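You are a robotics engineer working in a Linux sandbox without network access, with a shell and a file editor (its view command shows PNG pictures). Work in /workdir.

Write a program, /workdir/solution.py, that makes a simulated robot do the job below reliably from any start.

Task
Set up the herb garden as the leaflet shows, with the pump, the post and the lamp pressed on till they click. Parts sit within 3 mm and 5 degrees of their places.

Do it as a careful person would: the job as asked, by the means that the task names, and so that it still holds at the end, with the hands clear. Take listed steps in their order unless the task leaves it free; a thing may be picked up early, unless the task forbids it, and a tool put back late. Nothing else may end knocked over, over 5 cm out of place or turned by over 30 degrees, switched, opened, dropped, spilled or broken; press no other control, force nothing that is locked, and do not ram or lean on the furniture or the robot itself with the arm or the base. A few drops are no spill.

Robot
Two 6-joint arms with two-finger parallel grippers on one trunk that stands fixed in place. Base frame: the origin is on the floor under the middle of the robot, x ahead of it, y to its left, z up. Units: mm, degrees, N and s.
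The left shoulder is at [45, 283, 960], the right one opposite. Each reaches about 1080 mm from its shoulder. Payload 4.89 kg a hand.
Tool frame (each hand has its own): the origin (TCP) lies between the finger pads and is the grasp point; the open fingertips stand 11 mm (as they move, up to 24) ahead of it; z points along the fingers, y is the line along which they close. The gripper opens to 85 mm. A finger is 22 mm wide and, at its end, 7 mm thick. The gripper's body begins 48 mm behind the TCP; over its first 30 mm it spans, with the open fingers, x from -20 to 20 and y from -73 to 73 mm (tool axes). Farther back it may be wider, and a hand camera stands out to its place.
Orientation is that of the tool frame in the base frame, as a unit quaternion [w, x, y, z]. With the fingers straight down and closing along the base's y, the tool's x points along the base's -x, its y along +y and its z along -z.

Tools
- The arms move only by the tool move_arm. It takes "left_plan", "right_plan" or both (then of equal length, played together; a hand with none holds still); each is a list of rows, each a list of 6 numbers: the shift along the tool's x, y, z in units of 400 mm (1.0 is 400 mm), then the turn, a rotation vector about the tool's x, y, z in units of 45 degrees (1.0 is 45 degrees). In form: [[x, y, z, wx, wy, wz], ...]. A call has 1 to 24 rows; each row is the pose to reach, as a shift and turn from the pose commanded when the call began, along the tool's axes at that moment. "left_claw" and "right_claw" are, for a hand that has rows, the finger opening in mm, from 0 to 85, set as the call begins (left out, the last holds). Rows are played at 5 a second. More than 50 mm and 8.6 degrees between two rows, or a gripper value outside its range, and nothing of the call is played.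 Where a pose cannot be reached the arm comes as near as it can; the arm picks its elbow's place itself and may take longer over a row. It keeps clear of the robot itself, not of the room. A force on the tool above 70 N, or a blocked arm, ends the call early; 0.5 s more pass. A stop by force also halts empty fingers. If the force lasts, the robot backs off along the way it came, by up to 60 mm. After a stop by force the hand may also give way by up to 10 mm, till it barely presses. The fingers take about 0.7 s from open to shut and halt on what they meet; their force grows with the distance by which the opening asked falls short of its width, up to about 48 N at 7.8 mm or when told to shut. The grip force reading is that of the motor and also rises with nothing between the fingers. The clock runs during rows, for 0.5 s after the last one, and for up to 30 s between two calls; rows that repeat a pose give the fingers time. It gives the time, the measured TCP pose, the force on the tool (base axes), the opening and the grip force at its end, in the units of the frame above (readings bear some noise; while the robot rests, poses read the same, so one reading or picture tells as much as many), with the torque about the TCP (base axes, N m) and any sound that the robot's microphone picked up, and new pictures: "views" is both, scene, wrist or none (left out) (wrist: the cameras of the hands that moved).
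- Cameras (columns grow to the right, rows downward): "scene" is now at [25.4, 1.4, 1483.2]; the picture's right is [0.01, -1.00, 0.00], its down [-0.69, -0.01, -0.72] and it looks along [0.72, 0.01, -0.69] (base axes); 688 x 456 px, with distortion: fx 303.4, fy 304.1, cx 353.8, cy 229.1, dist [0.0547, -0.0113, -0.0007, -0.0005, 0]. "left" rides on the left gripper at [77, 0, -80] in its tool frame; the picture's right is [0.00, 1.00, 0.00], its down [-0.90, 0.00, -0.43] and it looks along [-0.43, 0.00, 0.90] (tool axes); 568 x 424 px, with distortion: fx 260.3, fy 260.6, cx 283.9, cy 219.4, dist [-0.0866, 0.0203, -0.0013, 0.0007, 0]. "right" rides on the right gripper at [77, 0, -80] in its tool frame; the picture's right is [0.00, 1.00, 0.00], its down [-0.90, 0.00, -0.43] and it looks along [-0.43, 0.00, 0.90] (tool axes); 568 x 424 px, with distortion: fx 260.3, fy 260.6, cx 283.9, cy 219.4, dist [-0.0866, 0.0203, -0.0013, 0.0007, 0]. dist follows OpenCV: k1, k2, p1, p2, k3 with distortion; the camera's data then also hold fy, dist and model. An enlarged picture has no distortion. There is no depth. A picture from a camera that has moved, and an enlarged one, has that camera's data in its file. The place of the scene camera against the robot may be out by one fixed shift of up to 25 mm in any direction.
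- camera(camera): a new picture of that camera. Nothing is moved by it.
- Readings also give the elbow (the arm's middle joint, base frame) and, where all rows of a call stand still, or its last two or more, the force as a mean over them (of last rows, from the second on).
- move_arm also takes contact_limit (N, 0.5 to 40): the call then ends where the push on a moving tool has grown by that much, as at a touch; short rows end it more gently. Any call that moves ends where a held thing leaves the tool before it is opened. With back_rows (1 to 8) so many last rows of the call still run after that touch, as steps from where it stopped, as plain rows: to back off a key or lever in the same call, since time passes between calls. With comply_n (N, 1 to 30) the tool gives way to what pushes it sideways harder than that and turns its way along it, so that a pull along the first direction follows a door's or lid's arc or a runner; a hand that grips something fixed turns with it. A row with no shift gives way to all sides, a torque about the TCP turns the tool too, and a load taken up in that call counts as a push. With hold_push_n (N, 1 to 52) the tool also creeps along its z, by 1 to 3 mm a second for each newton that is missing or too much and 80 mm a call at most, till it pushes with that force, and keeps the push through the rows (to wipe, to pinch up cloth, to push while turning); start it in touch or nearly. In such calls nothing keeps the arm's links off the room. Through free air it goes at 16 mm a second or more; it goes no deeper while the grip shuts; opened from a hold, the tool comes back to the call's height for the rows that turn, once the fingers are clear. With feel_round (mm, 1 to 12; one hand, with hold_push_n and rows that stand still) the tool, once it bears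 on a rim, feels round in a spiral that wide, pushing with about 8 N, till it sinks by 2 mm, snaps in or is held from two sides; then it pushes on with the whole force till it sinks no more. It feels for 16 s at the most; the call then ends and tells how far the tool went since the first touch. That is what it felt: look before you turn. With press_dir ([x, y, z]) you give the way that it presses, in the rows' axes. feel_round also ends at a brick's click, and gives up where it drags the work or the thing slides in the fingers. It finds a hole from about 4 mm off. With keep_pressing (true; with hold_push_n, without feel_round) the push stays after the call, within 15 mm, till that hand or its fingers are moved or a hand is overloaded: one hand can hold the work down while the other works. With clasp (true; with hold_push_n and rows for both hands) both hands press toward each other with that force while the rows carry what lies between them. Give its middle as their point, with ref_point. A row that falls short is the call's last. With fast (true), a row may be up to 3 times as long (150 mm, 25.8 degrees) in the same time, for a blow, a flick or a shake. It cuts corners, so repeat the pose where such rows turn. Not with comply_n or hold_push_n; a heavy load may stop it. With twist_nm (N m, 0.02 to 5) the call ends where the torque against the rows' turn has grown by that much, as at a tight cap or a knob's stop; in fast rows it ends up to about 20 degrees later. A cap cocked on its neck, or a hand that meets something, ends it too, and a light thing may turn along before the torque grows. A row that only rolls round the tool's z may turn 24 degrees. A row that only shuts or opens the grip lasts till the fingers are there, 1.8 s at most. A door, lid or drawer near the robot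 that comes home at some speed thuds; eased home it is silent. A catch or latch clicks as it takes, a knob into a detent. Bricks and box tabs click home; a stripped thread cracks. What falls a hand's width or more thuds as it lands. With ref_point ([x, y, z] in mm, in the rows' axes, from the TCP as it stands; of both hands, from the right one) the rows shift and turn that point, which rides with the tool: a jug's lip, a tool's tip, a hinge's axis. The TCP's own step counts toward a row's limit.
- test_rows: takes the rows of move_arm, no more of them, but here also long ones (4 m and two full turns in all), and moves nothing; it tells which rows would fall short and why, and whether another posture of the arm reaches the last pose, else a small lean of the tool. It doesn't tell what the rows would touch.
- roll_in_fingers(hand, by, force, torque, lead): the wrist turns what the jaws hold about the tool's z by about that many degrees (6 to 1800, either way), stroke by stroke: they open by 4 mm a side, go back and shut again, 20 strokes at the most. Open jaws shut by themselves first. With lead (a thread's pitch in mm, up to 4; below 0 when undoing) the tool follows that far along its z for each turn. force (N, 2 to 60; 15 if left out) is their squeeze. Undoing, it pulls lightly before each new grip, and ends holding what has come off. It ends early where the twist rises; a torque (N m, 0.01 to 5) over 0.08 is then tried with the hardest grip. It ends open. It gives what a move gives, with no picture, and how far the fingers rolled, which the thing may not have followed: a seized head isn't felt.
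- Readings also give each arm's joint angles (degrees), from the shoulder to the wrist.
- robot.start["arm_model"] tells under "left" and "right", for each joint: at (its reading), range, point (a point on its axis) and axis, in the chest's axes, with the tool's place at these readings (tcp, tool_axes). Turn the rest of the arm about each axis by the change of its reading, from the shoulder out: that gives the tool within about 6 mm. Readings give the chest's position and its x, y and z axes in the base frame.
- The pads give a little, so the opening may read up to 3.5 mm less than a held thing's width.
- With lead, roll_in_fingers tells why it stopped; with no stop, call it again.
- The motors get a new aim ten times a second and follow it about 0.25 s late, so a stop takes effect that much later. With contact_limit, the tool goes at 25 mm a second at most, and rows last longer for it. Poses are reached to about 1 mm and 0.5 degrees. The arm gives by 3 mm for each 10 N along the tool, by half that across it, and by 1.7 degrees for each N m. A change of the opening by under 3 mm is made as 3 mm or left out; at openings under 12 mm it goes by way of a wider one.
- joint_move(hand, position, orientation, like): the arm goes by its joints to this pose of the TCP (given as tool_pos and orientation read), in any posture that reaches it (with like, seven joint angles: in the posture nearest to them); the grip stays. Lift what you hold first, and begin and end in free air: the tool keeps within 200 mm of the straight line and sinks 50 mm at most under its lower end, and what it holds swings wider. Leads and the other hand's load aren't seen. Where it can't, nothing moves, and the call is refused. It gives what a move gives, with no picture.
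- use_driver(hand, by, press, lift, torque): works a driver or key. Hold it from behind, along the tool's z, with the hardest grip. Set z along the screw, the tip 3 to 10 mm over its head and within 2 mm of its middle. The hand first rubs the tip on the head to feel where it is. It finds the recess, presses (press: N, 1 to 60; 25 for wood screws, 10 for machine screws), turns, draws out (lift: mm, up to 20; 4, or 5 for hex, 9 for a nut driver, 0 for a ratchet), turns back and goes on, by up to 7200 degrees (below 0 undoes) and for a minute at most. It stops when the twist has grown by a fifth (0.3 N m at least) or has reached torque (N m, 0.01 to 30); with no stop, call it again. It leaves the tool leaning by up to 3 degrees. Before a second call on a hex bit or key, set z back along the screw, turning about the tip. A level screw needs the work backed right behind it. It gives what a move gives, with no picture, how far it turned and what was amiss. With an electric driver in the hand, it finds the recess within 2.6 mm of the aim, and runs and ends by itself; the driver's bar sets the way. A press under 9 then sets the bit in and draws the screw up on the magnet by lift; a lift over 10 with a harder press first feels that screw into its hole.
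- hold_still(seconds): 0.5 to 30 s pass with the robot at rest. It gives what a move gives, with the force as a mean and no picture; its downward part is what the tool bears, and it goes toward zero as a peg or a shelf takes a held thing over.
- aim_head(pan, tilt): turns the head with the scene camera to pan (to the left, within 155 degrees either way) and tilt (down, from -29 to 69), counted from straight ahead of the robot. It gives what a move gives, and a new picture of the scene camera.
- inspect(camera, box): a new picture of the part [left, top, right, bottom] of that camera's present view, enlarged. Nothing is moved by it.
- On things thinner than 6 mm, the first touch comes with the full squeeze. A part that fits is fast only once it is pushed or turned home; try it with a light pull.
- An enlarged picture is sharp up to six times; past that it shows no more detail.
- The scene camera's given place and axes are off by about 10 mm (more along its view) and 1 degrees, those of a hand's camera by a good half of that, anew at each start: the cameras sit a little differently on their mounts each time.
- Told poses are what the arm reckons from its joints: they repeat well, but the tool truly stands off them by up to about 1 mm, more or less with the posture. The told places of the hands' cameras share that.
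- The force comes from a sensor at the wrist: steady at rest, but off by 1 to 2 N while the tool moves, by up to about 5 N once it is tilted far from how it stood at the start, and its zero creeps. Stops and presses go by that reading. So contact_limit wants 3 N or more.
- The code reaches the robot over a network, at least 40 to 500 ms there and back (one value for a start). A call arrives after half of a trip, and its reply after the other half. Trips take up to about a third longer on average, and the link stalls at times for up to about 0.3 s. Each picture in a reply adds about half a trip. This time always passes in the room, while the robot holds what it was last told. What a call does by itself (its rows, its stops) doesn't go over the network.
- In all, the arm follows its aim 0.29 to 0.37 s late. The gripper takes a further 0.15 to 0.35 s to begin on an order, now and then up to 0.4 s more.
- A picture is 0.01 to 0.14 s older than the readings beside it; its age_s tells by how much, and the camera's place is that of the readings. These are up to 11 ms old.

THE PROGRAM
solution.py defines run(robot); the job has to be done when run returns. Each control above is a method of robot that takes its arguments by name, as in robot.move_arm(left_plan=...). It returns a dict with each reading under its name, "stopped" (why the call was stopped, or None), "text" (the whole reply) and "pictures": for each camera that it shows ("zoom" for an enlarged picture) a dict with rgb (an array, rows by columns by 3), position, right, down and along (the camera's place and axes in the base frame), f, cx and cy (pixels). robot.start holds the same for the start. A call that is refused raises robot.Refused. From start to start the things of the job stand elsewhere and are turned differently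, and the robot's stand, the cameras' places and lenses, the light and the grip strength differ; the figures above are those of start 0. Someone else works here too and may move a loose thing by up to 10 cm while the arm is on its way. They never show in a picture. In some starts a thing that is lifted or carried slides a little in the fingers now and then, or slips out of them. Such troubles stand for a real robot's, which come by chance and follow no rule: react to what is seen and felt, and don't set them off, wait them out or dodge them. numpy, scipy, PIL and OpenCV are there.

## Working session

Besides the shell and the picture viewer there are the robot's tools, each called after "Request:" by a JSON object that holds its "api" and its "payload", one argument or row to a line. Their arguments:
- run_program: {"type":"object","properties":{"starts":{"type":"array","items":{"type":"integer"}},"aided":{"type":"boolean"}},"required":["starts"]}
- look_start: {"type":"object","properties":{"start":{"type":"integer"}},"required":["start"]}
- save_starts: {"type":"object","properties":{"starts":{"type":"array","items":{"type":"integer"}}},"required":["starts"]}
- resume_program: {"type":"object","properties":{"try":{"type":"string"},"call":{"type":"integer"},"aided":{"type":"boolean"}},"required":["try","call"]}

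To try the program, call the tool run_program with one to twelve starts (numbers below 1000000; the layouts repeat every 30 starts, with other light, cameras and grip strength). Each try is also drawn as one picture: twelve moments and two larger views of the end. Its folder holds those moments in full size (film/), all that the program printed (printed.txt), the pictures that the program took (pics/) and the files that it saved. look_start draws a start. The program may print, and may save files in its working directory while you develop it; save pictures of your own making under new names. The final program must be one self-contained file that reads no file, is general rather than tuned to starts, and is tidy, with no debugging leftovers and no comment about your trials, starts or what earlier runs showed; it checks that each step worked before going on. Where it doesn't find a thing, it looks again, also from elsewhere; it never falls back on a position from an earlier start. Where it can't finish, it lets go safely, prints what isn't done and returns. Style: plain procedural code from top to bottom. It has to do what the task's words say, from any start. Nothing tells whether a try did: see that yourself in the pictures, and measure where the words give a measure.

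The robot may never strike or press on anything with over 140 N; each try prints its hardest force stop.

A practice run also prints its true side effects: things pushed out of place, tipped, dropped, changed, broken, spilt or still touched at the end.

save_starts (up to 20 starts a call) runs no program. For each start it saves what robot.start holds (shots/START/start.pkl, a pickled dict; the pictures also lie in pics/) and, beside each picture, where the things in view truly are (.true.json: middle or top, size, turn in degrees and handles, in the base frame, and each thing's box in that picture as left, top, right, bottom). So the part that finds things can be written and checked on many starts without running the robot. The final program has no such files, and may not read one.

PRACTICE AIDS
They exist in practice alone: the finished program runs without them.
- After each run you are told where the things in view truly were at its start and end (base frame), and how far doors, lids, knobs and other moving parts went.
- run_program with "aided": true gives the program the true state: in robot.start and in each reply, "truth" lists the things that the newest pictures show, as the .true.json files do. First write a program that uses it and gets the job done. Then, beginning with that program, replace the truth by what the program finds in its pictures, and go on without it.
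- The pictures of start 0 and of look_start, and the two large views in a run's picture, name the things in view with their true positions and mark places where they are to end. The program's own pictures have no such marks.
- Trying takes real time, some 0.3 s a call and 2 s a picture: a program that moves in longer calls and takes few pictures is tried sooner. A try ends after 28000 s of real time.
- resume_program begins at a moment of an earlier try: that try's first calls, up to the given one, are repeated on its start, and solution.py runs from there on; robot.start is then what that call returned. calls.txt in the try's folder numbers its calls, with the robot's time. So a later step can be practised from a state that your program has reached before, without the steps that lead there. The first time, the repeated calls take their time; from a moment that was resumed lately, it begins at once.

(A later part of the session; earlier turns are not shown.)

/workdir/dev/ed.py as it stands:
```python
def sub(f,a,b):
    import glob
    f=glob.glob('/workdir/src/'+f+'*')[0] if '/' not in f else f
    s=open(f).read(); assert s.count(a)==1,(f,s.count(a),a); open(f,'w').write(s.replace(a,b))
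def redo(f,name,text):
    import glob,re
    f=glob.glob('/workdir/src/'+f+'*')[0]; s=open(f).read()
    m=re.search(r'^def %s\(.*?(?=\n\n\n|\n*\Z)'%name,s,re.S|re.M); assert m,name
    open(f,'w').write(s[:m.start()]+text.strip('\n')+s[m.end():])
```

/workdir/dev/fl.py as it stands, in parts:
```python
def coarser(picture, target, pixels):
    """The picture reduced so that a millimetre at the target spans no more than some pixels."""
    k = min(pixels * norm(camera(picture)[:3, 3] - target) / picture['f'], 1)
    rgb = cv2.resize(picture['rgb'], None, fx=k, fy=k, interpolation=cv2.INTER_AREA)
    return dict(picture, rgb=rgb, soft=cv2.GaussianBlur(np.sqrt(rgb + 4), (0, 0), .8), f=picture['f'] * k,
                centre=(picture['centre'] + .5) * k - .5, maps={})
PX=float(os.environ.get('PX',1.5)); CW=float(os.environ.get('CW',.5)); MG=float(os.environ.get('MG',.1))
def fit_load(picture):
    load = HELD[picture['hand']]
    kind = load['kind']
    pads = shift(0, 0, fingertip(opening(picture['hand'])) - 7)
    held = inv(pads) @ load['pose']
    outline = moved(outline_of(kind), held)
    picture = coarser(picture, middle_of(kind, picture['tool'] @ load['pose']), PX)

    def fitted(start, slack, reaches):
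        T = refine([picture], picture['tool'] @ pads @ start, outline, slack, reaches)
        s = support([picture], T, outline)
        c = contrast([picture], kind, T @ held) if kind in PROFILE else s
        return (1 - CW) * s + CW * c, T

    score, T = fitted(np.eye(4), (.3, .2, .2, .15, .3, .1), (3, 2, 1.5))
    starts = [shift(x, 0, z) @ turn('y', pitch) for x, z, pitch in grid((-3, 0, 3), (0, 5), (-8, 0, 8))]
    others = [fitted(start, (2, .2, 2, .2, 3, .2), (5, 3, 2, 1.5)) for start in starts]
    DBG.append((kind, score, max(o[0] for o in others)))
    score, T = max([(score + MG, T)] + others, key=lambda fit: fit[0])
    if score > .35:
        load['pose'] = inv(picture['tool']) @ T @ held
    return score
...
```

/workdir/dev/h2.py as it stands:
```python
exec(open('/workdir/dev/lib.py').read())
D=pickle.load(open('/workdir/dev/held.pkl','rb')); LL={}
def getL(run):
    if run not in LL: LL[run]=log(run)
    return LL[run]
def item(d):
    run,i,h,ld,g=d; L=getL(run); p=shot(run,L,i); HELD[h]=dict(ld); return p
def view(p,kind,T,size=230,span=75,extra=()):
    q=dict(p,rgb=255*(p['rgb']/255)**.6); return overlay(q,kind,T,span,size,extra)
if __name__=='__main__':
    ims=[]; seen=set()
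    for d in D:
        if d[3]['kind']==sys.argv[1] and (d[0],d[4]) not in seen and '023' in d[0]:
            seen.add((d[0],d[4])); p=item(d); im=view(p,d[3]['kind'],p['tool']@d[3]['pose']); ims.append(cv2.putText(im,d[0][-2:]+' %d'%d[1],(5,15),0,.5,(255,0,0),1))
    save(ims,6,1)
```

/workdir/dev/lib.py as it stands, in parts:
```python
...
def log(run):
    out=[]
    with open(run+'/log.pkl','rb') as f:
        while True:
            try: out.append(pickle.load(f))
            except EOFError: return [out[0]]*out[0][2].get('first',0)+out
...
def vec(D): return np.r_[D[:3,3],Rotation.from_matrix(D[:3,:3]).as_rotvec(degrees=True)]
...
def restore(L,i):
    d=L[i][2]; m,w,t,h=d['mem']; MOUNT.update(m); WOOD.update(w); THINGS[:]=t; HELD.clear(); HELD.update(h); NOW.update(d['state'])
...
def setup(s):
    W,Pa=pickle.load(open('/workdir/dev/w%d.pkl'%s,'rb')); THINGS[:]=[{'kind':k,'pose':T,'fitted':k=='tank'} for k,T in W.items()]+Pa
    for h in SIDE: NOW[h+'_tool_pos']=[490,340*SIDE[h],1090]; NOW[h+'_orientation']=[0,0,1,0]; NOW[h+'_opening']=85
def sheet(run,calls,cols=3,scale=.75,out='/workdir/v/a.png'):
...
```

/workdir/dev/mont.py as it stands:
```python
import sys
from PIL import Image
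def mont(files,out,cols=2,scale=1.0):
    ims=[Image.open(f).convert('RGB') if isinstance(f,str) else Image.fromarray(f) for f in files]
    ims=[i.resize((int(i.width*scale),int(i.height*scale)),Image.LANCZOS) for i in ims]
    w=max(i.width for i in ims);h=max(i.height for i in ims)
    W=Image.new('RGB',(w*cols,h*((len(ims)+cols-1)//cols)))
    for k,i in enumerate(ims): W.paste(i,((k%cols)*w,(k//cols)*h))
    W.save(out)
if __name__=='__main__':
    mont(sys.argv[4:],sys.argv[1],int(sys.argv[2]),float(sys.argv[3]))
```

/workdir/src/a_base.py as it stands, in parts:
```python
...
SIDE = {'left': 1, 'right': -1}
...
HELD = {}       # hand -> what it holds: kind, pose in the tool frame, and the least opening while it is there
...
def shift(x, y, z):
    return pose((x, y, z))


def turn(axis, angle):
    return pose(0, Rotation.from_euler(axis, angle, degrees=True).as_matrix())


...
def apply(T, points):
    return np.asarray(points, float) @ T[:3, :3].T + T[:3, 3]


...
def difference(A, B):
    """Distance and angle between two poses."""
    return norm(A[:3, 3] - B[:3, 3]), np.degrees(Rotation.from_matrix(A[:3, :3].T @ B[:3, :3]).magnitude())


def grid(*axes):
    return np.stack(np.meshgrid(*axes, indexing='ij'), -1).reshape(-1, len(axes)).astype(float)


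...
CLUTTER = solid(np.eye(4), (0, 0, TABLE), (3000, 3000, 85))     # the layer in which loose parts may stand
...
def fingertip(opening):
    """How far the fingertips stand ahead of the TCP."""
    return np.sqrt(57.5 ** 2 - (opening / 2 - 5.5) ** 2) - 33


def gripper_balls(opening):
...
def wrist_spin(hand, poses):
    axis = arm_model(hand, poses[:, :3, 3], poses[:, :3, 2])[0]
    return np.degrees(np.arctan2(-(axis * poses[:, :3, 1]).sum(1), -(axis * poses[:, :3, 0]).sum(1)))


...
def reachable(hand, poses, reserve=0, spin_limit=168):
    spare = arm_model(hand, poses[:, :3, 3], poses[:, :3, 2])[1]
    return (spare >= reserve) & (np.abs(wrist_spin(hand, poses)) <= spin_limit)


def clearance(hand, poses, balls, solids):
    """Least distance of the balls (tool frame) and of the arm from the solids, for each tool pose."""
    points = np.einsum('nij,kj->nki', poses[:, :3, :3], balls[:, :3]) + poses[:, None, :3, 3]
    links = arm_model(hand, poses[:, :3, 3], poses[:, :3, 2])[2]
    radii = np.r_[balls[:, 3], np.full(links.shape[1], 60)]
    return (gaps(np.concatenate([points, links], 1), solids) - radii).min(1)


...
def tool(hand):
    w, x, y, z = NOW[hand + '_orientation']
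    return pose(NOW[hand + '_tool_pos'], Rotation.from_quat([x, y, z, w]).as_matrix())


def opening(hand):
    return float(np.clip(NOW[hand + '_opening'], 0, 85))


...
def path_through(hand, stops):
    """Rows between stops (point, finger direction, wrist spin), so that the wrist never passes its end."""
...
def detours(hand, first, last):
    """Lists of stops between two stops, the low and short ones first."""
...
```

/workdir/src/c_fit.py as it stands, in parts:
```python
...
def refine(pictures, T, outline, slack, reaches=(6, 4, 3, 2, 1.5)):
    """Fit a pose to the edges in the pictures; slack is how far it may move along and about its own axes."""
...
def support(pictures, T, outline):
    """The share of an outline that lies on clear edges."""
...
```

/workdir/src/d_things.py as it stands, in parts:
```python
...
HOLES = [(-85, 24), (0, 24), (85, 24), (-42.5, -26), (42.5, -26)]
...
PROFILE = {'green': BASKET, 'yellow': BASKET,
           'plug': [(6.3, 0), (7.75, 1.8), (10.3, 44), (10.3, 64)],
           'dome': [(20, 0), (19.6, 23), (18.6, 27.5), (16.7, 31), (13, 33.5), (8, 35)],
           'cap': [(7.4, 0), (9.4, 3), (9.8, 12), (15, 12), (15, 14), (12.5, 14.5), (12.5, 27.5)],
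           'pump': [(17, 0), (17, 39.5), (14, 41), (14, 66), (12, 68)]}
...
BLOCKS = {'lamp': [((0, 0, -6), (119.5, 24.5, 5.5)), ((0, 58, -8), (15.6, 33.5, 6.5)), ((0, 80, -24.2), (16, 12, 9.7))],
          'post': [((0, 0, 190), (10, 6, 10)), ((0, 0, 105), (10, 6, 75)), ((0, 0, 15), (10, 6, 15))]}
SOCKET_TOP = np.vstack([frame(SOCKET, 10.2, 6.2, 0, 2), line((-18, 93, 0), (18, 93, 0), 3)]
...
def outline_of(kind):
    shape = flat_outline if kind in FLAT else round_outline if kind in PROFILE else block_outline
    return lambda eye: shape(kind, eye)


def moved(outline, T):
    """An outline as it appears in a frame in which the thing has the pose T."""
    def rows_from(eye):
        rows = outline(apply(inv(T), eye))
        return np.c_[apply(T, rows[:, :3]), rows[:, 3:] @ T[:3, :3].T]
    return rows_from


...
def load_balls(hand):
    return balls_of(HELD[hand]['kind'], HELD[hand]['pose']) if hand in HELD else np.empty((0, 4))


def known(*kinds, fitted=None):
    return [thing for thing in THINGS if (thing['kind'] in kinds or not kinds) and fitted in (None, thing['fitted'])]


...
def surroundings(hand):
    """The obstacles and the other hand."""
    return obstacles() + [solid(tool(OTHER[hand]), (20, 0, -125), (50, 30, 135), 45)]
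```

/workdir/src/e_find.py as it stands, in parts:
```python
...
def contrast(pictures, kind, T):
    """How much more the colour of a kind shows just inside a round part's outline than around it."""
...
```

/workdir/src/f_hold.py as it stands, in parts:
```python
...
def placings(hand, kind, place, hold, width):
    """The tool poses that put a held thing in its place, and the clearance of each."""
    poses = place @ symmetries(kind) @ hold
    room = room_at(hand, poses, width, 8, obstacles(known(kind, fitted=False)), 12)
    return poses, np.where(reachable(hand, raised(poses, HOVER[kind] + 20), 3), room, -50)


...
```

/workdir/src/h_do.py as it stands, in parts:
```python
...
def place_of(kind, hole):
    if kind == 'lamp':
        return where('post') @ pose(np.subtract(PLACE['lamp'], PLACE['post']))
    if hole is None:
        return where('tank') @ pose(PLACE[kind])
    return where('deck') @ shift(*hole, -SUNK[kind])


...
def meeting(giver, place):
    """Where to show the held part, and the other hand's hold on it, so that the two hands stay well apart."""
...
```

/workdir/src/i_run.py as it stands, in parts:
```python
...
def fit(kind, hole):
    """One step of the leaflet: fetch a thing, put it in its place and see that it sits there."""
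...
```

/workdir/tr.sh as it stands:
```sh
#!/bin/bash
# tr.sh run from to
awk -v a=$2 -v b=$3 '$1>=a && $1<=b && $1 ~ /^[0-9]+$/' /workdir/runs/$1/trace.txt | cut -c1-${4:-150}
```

View /workdir/v/a.png

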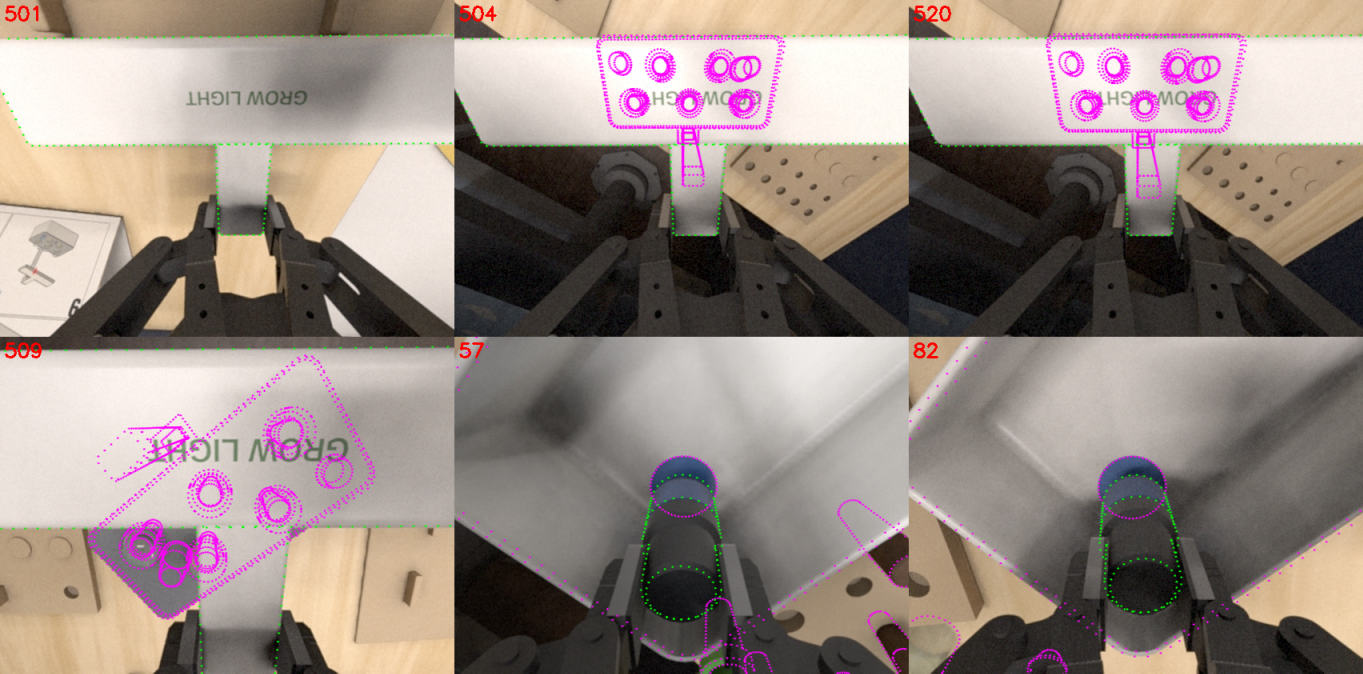

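```bash
cd /workdir && export OMP_NUM_THREADS=1 && python3 - <<'E'
exec(open('/workdir/dev/ed.py').read())
sub('d',"((0, 0, 15), (10, 6, 15))]}","((0, 0, 16.5), (10, 6, 13.5))]}")
s=open('/workdir/dev/fl.py').read()
a=s.index('def fit_load'); 
s=s[:a]+'''def fit_load(picture, doubt=0):
    load = HELD[picture['hand']]
    kind = load['kind']
    pads = shift(0, 0, fingertip(opening(picture['hand'])) - 7)
    held = inv(pads) @ load['pose']
    outline = moved(outline_of(kind), held)
    picture = coarser(picture, apply(picture['tool'], load['pose'][:3, 3]), 1.5 if kind in PROFILE else 2.5)

    def fitted(start, slack, reaches):
        T = refine([picture], picture['tool'] @ pads @ start, outline, slack, reaches)
        score = support([picture], T, outline)
        if kind in PROFILE:
            score = (2 * score + contrast([picture], kind, T @ held)) / 3
        return score - .007 * sum(difference(picture['tool'] @ pads, T)), T

    stiff = kind == 'dome'
    score, T = fitted(np.eye(4), (.5, .3, .3, .2, .4, .2) if kind in PROFILE else (1, .5, .4, .5, 1, 1), (4, 3, 2, 1.5))
    starts = [shift(x, 0, z) @ turn('y', pitch) for x, z, pitch in grid((-3, 0, 3), (0, 5), (0,) if stiff else (-10, -5, 0, 5, 10))]
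    others = [fitted(start, (2, .2, 2, .2, .3 if stiff else 3, .2), (5, 3, 2, 1.5)) for start in starts]
    DBG.append((kind, score, max(o[0] for o in others)))
    score, T = max([(score + MG, T)] + others, key=lambda fit: fit[0])
    if score > .35:
        load['pose'] = inv(picture['tool']) @ T @ held
    return score
DBG=[]
'''
open('/workdir/dev/fl.py','w').write(s)
E
(python3 dev/h8.py plug,cap,pump,post dev/fl.py > /tmp/o1 &  python3 dev/h8.py green,dome,lamp,deck dev/fl.py > /tmp/o2; wait); cat /tmp/o1 /tmp/o2
```

```text
('cap', False) 4 med [0.14 0.07 0.01] 90% [0.19 0.09 0.01] max [0.2  0.09 0.02]
('cap', True) 12 med [1.1  0.48 4.46] 90% [2.07 0.84 5.98] max [2.21 1.4  6.12]
('plug', False) 32 med [0.23 0.03 0.06] 90% [0.27 0.07 0.08] max [0.37 0.07 0.09]
('plug', True) 96 med [0.6  0.61 0.46] 90% [7.53 3.23 6.  ] max [11.44  7.2  11.64]
('post', False) 6 med [1.3  0.06 0.29] 90% [1.65 0.09 0.5 ] max [1.74 0.09 0.52]
('post', True) 18 med [1.28 3.52 0.43] 90% [3.12 4.56 0.95] max [4.39 7.37 0.97]
('pump', False) 9 med [0.14 0.12 0.06] 90% [0.5  0.75 0.84] max [0.96 2.52 1.57]
('pump', True) 27 med [0.92 1.06 1.3 ] 90% [3.7  3.68 2.63] max [7.39 4.51 7.94]
38 bad t2:55/5 [3.6 1.5 2.6] s0.55 | t2:57/2 [7.4 0.7 7.9] s0.52 | t2:57/4 [3.6 1.5 2.5] s0.51 | t2:57/6 [3.9 2.1 2.3] s0.49 | t2:194/6 [3.7 7.2 4. ] s0.67 | t2:239/2 [5.8 0.3 6. ] s0.65
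0.23 s each
plug nominal score [0.55 0.75] gain [-0.01  0.04  0.06] slid score [0.46 0.75] gain [0.01 0.09 0.23]
cap nominal score [0.68 0.72] gain [0.01 0.01 0.02] slid score [0.36 0.55] gain [0.13 0.15 0.3 ]
pump nominal score [0.44 0.54] gain [0.04 0.11 0.13] slid score [0.37 0.57] gain [0.02 0.1  0.21]
post nominal score [0.8  0.82] gain [0.02 0.07 0.08] slid score [0.66 0.84] gain [-0.    0.03  0.17]
('deck', False) 9 med [0.48 0.66 0.15] 90% [0.7  1.42 0.29] max [0.87 1.71 0.29]
('deck', True) 27 med [0.68 1.03 0.38] 90% [0.86 1.53 0.56] max [0.88 1.74 0.58]
('dome', False) 26 med [0.18 0.03 0.  ] 90% [2.14 0.63 0.01] max [2.3  0.86 0.01]
('dome', True) 78 med [1.09 0.74 2.  ] 90% [2.39 3.3  8.  ] max [4.03 7.09 8.02]
('green', False) 18 med [0.25 0.05 0.04] 90% [0.42 0.21 0.1 ] max [0.51 0.25 0.11]
('green', True) 54 med [0.86 0.99 0.37] 90% [1.6  2.5  0.87] max [2.44 3.19 1.23]
('lamp', False) 3 med [1.2  0.1  0.67] 90% [1.22 0.11 0.81] max [1.23 0.11 0.84]
('lamp', True) 9 med [0.97 0.98 0.16] 90% [1.64 1.69 1.69] max [2.32 3.   3.28]
36 bad t2:314/2 [2.  0.1 8. ] s0.64 | t2:316/3 [1.9 0.2 8. ] s0.65 | t2:337/3 [2. 0. 8.] s0.61 | t2:339/2 [2.1 0.3 8. ] s0.60 | t2:360/2 [0.2 4.5 8. ] s0.58 | t2:360/6 [4.  2.7 4. ] s0.38
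0.15 s each
green nominal score [0.76 0.8 ] gain [0.02 0.05 0.06] slid score [0.51 0.65] gain [0.17 0.2  0.28]
dome nominal score [0.28 0.43] gain [0.08 0.16 0.22] slid score [0.27 0.59] gain [-0.04  0.04  0.19]
lamp nominal score [0.8  0.84] gain [0.01 0.02 0.03] slid score [0.25 0.49] gain [0.29 0.3  0.57]
deck nominal score [0.56 0.7 ] gain [0.07 0.11 0.15] slid score [0.36 0.66] gain [0.09 0.2  0.33]
```

```bash
cd /workdir && export OMP_NUM_THREADS=1 && ./tr.sh 023_start9 30 66 120 | cut -c1-3,9-; grep -h "=sits" runs/023_start*/trace.txt | awk '{printf "%s ", $(NF>8?9:5)}' | head -c 600; echo; grep -h -B0 "=sits" runs/023_start9/trace.txt | cut -c10-120 | tail -7; cat > dev/r1.py <<'E'
exec(open('/workdir/dev/lib.py').read())
L=log('/workdir/runs/023_start9'); restore(L,41); hand='right'
shown,hold,width=meeting(hand,place_of('pump',None)); goal=shown@inv(HELD[hand]['pose'])
print(vec(tool(hand)),vec(goal),wrist_spin(hand,np.array([tool(hand),goal])))
ends=np.array([tool(hand),goal]); first,last=np.c_[ends[:,:3,3],ends[:,:3,2],wrist_spin(hand,ends)]
balls=np.vstack([gripper_balls(opening(hand)),load_balls(hand)])
for stops in list(detours(hand,first,last))[::4]:
    path=path_through(hand,stops); c=clearance(hand,path,balls,surroundings(hand)); c2=clearance(hand,path,balls,[CLUTTER])
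    print(len(stops),np.round(stops[1][:3]),c.min().round(),c.argmin(),len(path),c2[:4].round(),reachable(hand,path,-6,175).all())
print([(t['kind'],np.round(t['pose'][:3,3])) for t in known('post','rack','corner','leaflet')],clearance(hand,ends,balls,surroundings(hand)),clearance(hand,ends,balls,[CLUTTER]))
E
python3 dev/r1.py
```

```text
 33   =fit_loose True pump<946.0 -293.9 744.1 y113.5 t87.6> s0.57 b0.73
 36   =fit_loose True pump<946.1 -293.6 745.8 y-67.2 t90.8> s0.65 b0.73
 39   =clasp True <939.0 -277.6 759.8 y-66.4 t179.1> F[ 0.1 -0.3  0.5] w32.9 g59
 40  =pick True 
 40  hand_over right <811.2 -21.4 742.2 y126.9 t0.0>
 41   =fit_load 0.81 pump<17.3 0.0 14.2 y116.4 t90.2>
 41   =meeting [<780.0 -204.1 908.0 y90.5 t49.8> <0.0 0.0 72.9 y45.0 t180.0> 28.00] 
 41  set_down right
 43     ! move_arm stopped=row 16 (right hand): the force on the tool change [array([ 960.3, -419.8,  759.8])] hear
 46   =release <967.3 -435.9 745.8 y-67.3 t90.7> <960.3 -420.0 814.7 y-66.4 t179.1> F[-0.4  0.4  0. ] w43.7 g0
 46  search right pump [ 939.4 -277.6  789.7]
 53   =list_parts None [pump<967.4 -435.8 745.5 y117.1 t87.7>]
 53  =choose [right pump<967.4 -435.8 745.5 y117.1 t87.7>] 
 53  pick right pump<967.4 -435.8 745.5 y117.1 t87.7> <811.2 -21.4 742.2 y126.9 t0.0>
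 58   =fit_loose True pump<967.3 -436.7 743.8 y118.5 t88.3> s0.64 b0.73
 60   =fit_loose True pump<966.8 -436.0 745.4 y154.2 t89.8> s0.58 b0.67
 63   =clasp True <958.8 -417.3 761.5 y-66.7 t168.3> F[-0.6  0.7  0.9] w32.9 g58
 64  =pick True 
 64  hand_over right <811.2 -21.4 742.2 y126.9 t0.0>
 65   =fit_load 0.75 pump<16.6 -0.1 20.3 y179.8 t102.0>
 65   =meeting [<780.1 -199.7 903.8 y90.1 t38.0> <0.0 0.0 72.9 y60.0 t180.0> 28.00] 
s0.77 s0.85 s0.82 s0.75 s0.82 s0.80 s0.90 s0.91 s0.93 s0.89 s0.86 s0.74 s0.74 s0.56 s0.70 s0.70 s0.72 s0.79 s0.85 s0.83 s0.79 s0.82 s0.80 s0.91 s0.85 s0.87 s0.93 s0.93 s0.80 s0.78 s0.76 s0.60 s0.84 s0.83 s0.87 s0.81 s0.83 s0.94 s0.96 s0.87 s0.90 s0.93 s0.55 s0.82 s0.67 s0.77 s0.59 s0.73 
 =sits <654.4 96.9 829.8 y126.1 t0.1> s0.67 [ 0.4 -0.6 -0.3 -0.   0.   0. ]

 =sits <769.0 24.2 829.1 y126.4 t0.2> s0.77 [ 1.2  0.7 -0.7 -0.1  0.  -0. ]

 =sits <719.8 92.5 830.1 y126.5 t0.1> s0.59 [ 0.5 -0.5 -0.   0.   0.1 -0. ]

 =sits <684.9 142.2 817.5 y126.5 t0.2> s0.73 [-0.6  0.7 -0.5 -0.  -0.   0. ]
[ 960.4  -420.2   860.6   150.4   -98.47    1.44] [ 780.   -200.    930.   -104.09  104.09   37.89] [121.99  97.25]
2 [ 780. -200.  930.] -13.0 5 9 [23. 31. 39. 47.] True
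6 [ 940. -420.  930.] 4.0 13 17 [50. 84. 84. 84.] False
4 [ 910. -420. 1020.] 10.0 0 18 [ 47.  79. 110. 142.] True
4 [ 840. -420.  960.] 10.0 0 19 [35. 55. 74. 94.] True
4 [ 840. -420.  990.] 10.0 0 19 [ 41.  67.  92. 118.] True
4 [ 840. -420. 1020.] 10.0 0 20 [ 41.  68.  95. 121.] True
6 [ 870. -420. 1110.] -21.0 10 28 [ 50.  86. 122. 157.] True
4 [ 840. -420. 1110.] 10.0 0 24 [ 46.  77. 108. 140.] True
4 [ 780. -420. 1250.] 10.0 0 31 [ 47.  80. 112. 145.] True
6 [ 780. -420. 1250.] 10.0 0 36 [ 47.  80. 112. 145.] False
4 [ 710. -420. 1250.] 10.0 0 35 [ 45.  75. 105. 135.] True
[('corner', array([ 580., -585.,  730.])), ('leaflet', array([1038.,   92.,  733.])), ('rack', array([ 769., -280.,  748.])), ('post', array([ 859., -280.,  735.]))] [ 9.8  38.28] [14.8  82.33]
```

```bash
cd /workdir && export OMP_NUM_THREADS=1 && sed -i 's/restore(L,41)/restore(L,40)/; s/\[::4\]/[::3]/' dev/r1.py && python3 dev/r1.py; cat > dev/r2.py <<'E'
exec(open('/workdir/dev/lib.py').read())
L=log('/workdir/runs/023_start29'); D=pickle.load(open('/workdir/dev/held.pkl','rb')); hand='right'
for c in (450,487):
    restore(L,c); ld=[d for d in D if d[0].endswith('023_start29') and d[1]==c][0][3]
    for H in (ld['pose'],L[c+1][2]['mem'][3]['right']['pose']):
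        print(c,vec(H),placings(hand,'dome',place_of('dome',HOLES[3]),inv(H),39)[1].round())
E
python3 dev/r2.py
```

```text
[ 939.4  -277.6   789.7   150.4   -98.47    1.44] [ 780.   -200.    930.   -104.09  104.09   37.89] [112.84  97.25]
2 [ 780. -200.  930.] -27.0 2 8 [-35. -16.   3.  22.] True
6 [ 930. -279.  930.] -8.0 6 18 [-21.  14.  49.  84.] True
6 [ 920. -281.  960.] -1.0 7 21 [-22.  12.  46.  80.] True
4 [ 821. -297.  930.] -17.0 2 19 [-28.   0.  28.  56.] True
4 [ 821. -297.  960.] -16.0 1 20 [-28.   1.  29.  57.] True
6 [ 900. -284. 1020.] -3.0 2 25 [-23.  10.  43.  75.] False
6 [ 890. -286. 1060.] -4.0 2 27 [-22.  11.  45.  79.] True
4 [ 693. -318.  930.] -33.0 1 26 [-39. -21.  -3.  14.] True
6 [ 860. -290. 1110.] -6.0 2 29 [-21.  15.  51.  86.] True
4 [ 693. -318.  990.] -28.0 2 27 [-34. -12.  11.  33.] True
6 [ 821. -297. 1170.] -9.0 1 33 [-22.  13.  48.  82.] True
4 [ 693. -318. 1060.] -20.0 2 29 [-29.  -2.  25.  52.] True
6 [ 762. -306. 1250.] -12.0 1 39 [-23.  10.  43.  75.] False
4 [ 693. -318. 1170.] -16.0 1 33 [-24.   7.  39.  71.] True
[('corner', array([ 580., -585.,  730.])), ('leaflet', array([1038.,   92.,  733.])), ('rack', array([ 769., -280.,  748.])), ('post', array([ 859., -280.,  735.]))] [11.6  38.28] [-56.11  82.36]
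450 [   0.83    0.12   32.08    0.01 -168.09    0.62] [-50. -50. -50. -50. -50. -50. -50. -50. -50. -50. -50. -50. -50. -50.   8.   8.   6. -50. -50. -50. -50. -50. -50. -50.]
450 [  -1.75    0.13   33.12   -0.03 -175.57    0.64] [-50. -50. -50. -50. -50. -50. -50. -50. -50. -50. -50. -50. -50. -50. -50. -50. -50. -50. -50. -50. -50. -50. -50. -50.]
487 [   0.93   -0.06   32.64   -0.17 -168.03   -0.3 ] [-50. -50. -50. -50. -50. -50. -50. -50. -50. -50. -50. -50. -50. -50.   8.   8.   7. -50. -50. -50. -50. -50. -50. -50.]
487 [  -0.93   -0.04   32.41   -0.15 -175.96   -0.33] [-50. -50. -50. -50. -50. -50. -50. -50. -50. -50. -50. -50. -50. -50. -50. -50. -50. -50. -50. -50. -50. -50. -50. -50.]
```

```bash
cd /workdir && export OMP_NUM_THREADS=1 && python3 - <<'E'
exec(open('/workdir/dev/lib.py').read())
import re
from collections import Counter
C=Counter(); H=Counter()
for run in sorted(glob.glob('/workdir/runs/01[89]*')+glob.glob('/workdir/runs/02[0-3]*')):
    try: L=log(run)
    except Exception as e: continue
    for i,(n,kw,d) in enumerate(L):
        s=d.get('stopped')
        if s:
            k=re.sub(r'[-\d.]+','#',s)[:230]; C[k]+=1
            if 'force on the tool' not in s and C[k]<3: print(run[-11:],i,[ (h,d[h+'_opening']) for h in SIDE if h+'_plan' in kw],[round(L[i+1][2]['state'][h+'_opening'],1) for h in SIDE if h+'_plan' in kw and i+1<len(L)])
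        if d.get('heard'): H[d['heard']]+=1
for k,v in C.items(): print(v,k)
print(H)
E
grep -h "Trying" runs/0{18,19,20,21,22,23}*/printed.txt | sort | uniq -c
```

```text
/019_start0 53 [('right', 0.0)] [84.9]
/020_start2 95 [('left', 12.0)] [12.0]
/020_start5 98 [('left', 12.1)] [12.1]
/021_start2 291 [('right', 20.4)] [20.4]
/023_start2 319 [('right', 40.4)] [49.1]
023_start29 245 [('right', 20.4)] [31.2]
5 stopped in row # (right hand): the force on the tool passed its limit at # N (the readings are from after the stop); the commanded pose is now the measured one
70 stopped in row # (right hand): the force on the tool changed by as much as was asked; the commanded pose now lies on the row's line, as far along as the tool got
3 stopped in row # (right hand): the held thing left the tool; the commanded pose is now the measured one
16 stopped in row # (left hand): the force on the tool changed by as much as was asked; the commanded pose now lies on the row's line, as far along as the tool got
3 stopped in row # (left hand): it sank and bears again, or is held from two sides; the commanded pose is now the measured one
6 stopped in row # (right hand): it sank and bears again, or is held from two sides; the commanded pose is now the measured one
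Counter({'snap': 10, 'thud': 4, 'thud, thud, thud, thud': 1, 'thud, thud, thud': 1, 'pop': 1, 'thud, thud': 1})
     10 Trying again, as no loose deck is to be seen
      5 Trying again, as no loose pump is to be seen
      1 Trying again, as the left hand cannot bring the plug to its place
      1 Trying again, as the left hand does not get hold of the plug
      1 Trying again, as the plug does not go into its place
      2 Trying again, as the plug has slipped out of the right hand
      1 Trying again, as the post does not go into its place
      1 Trying again, as the pump has slipped out of the right hand
      5 Trying again, as the right hand cannot bring the dome to its place
      2 Trying again, as the right hand does not get to where it should be
      2 Trying again, as the right hand finds no clear way
      5 Trying again, as there is no room to take the deck
```

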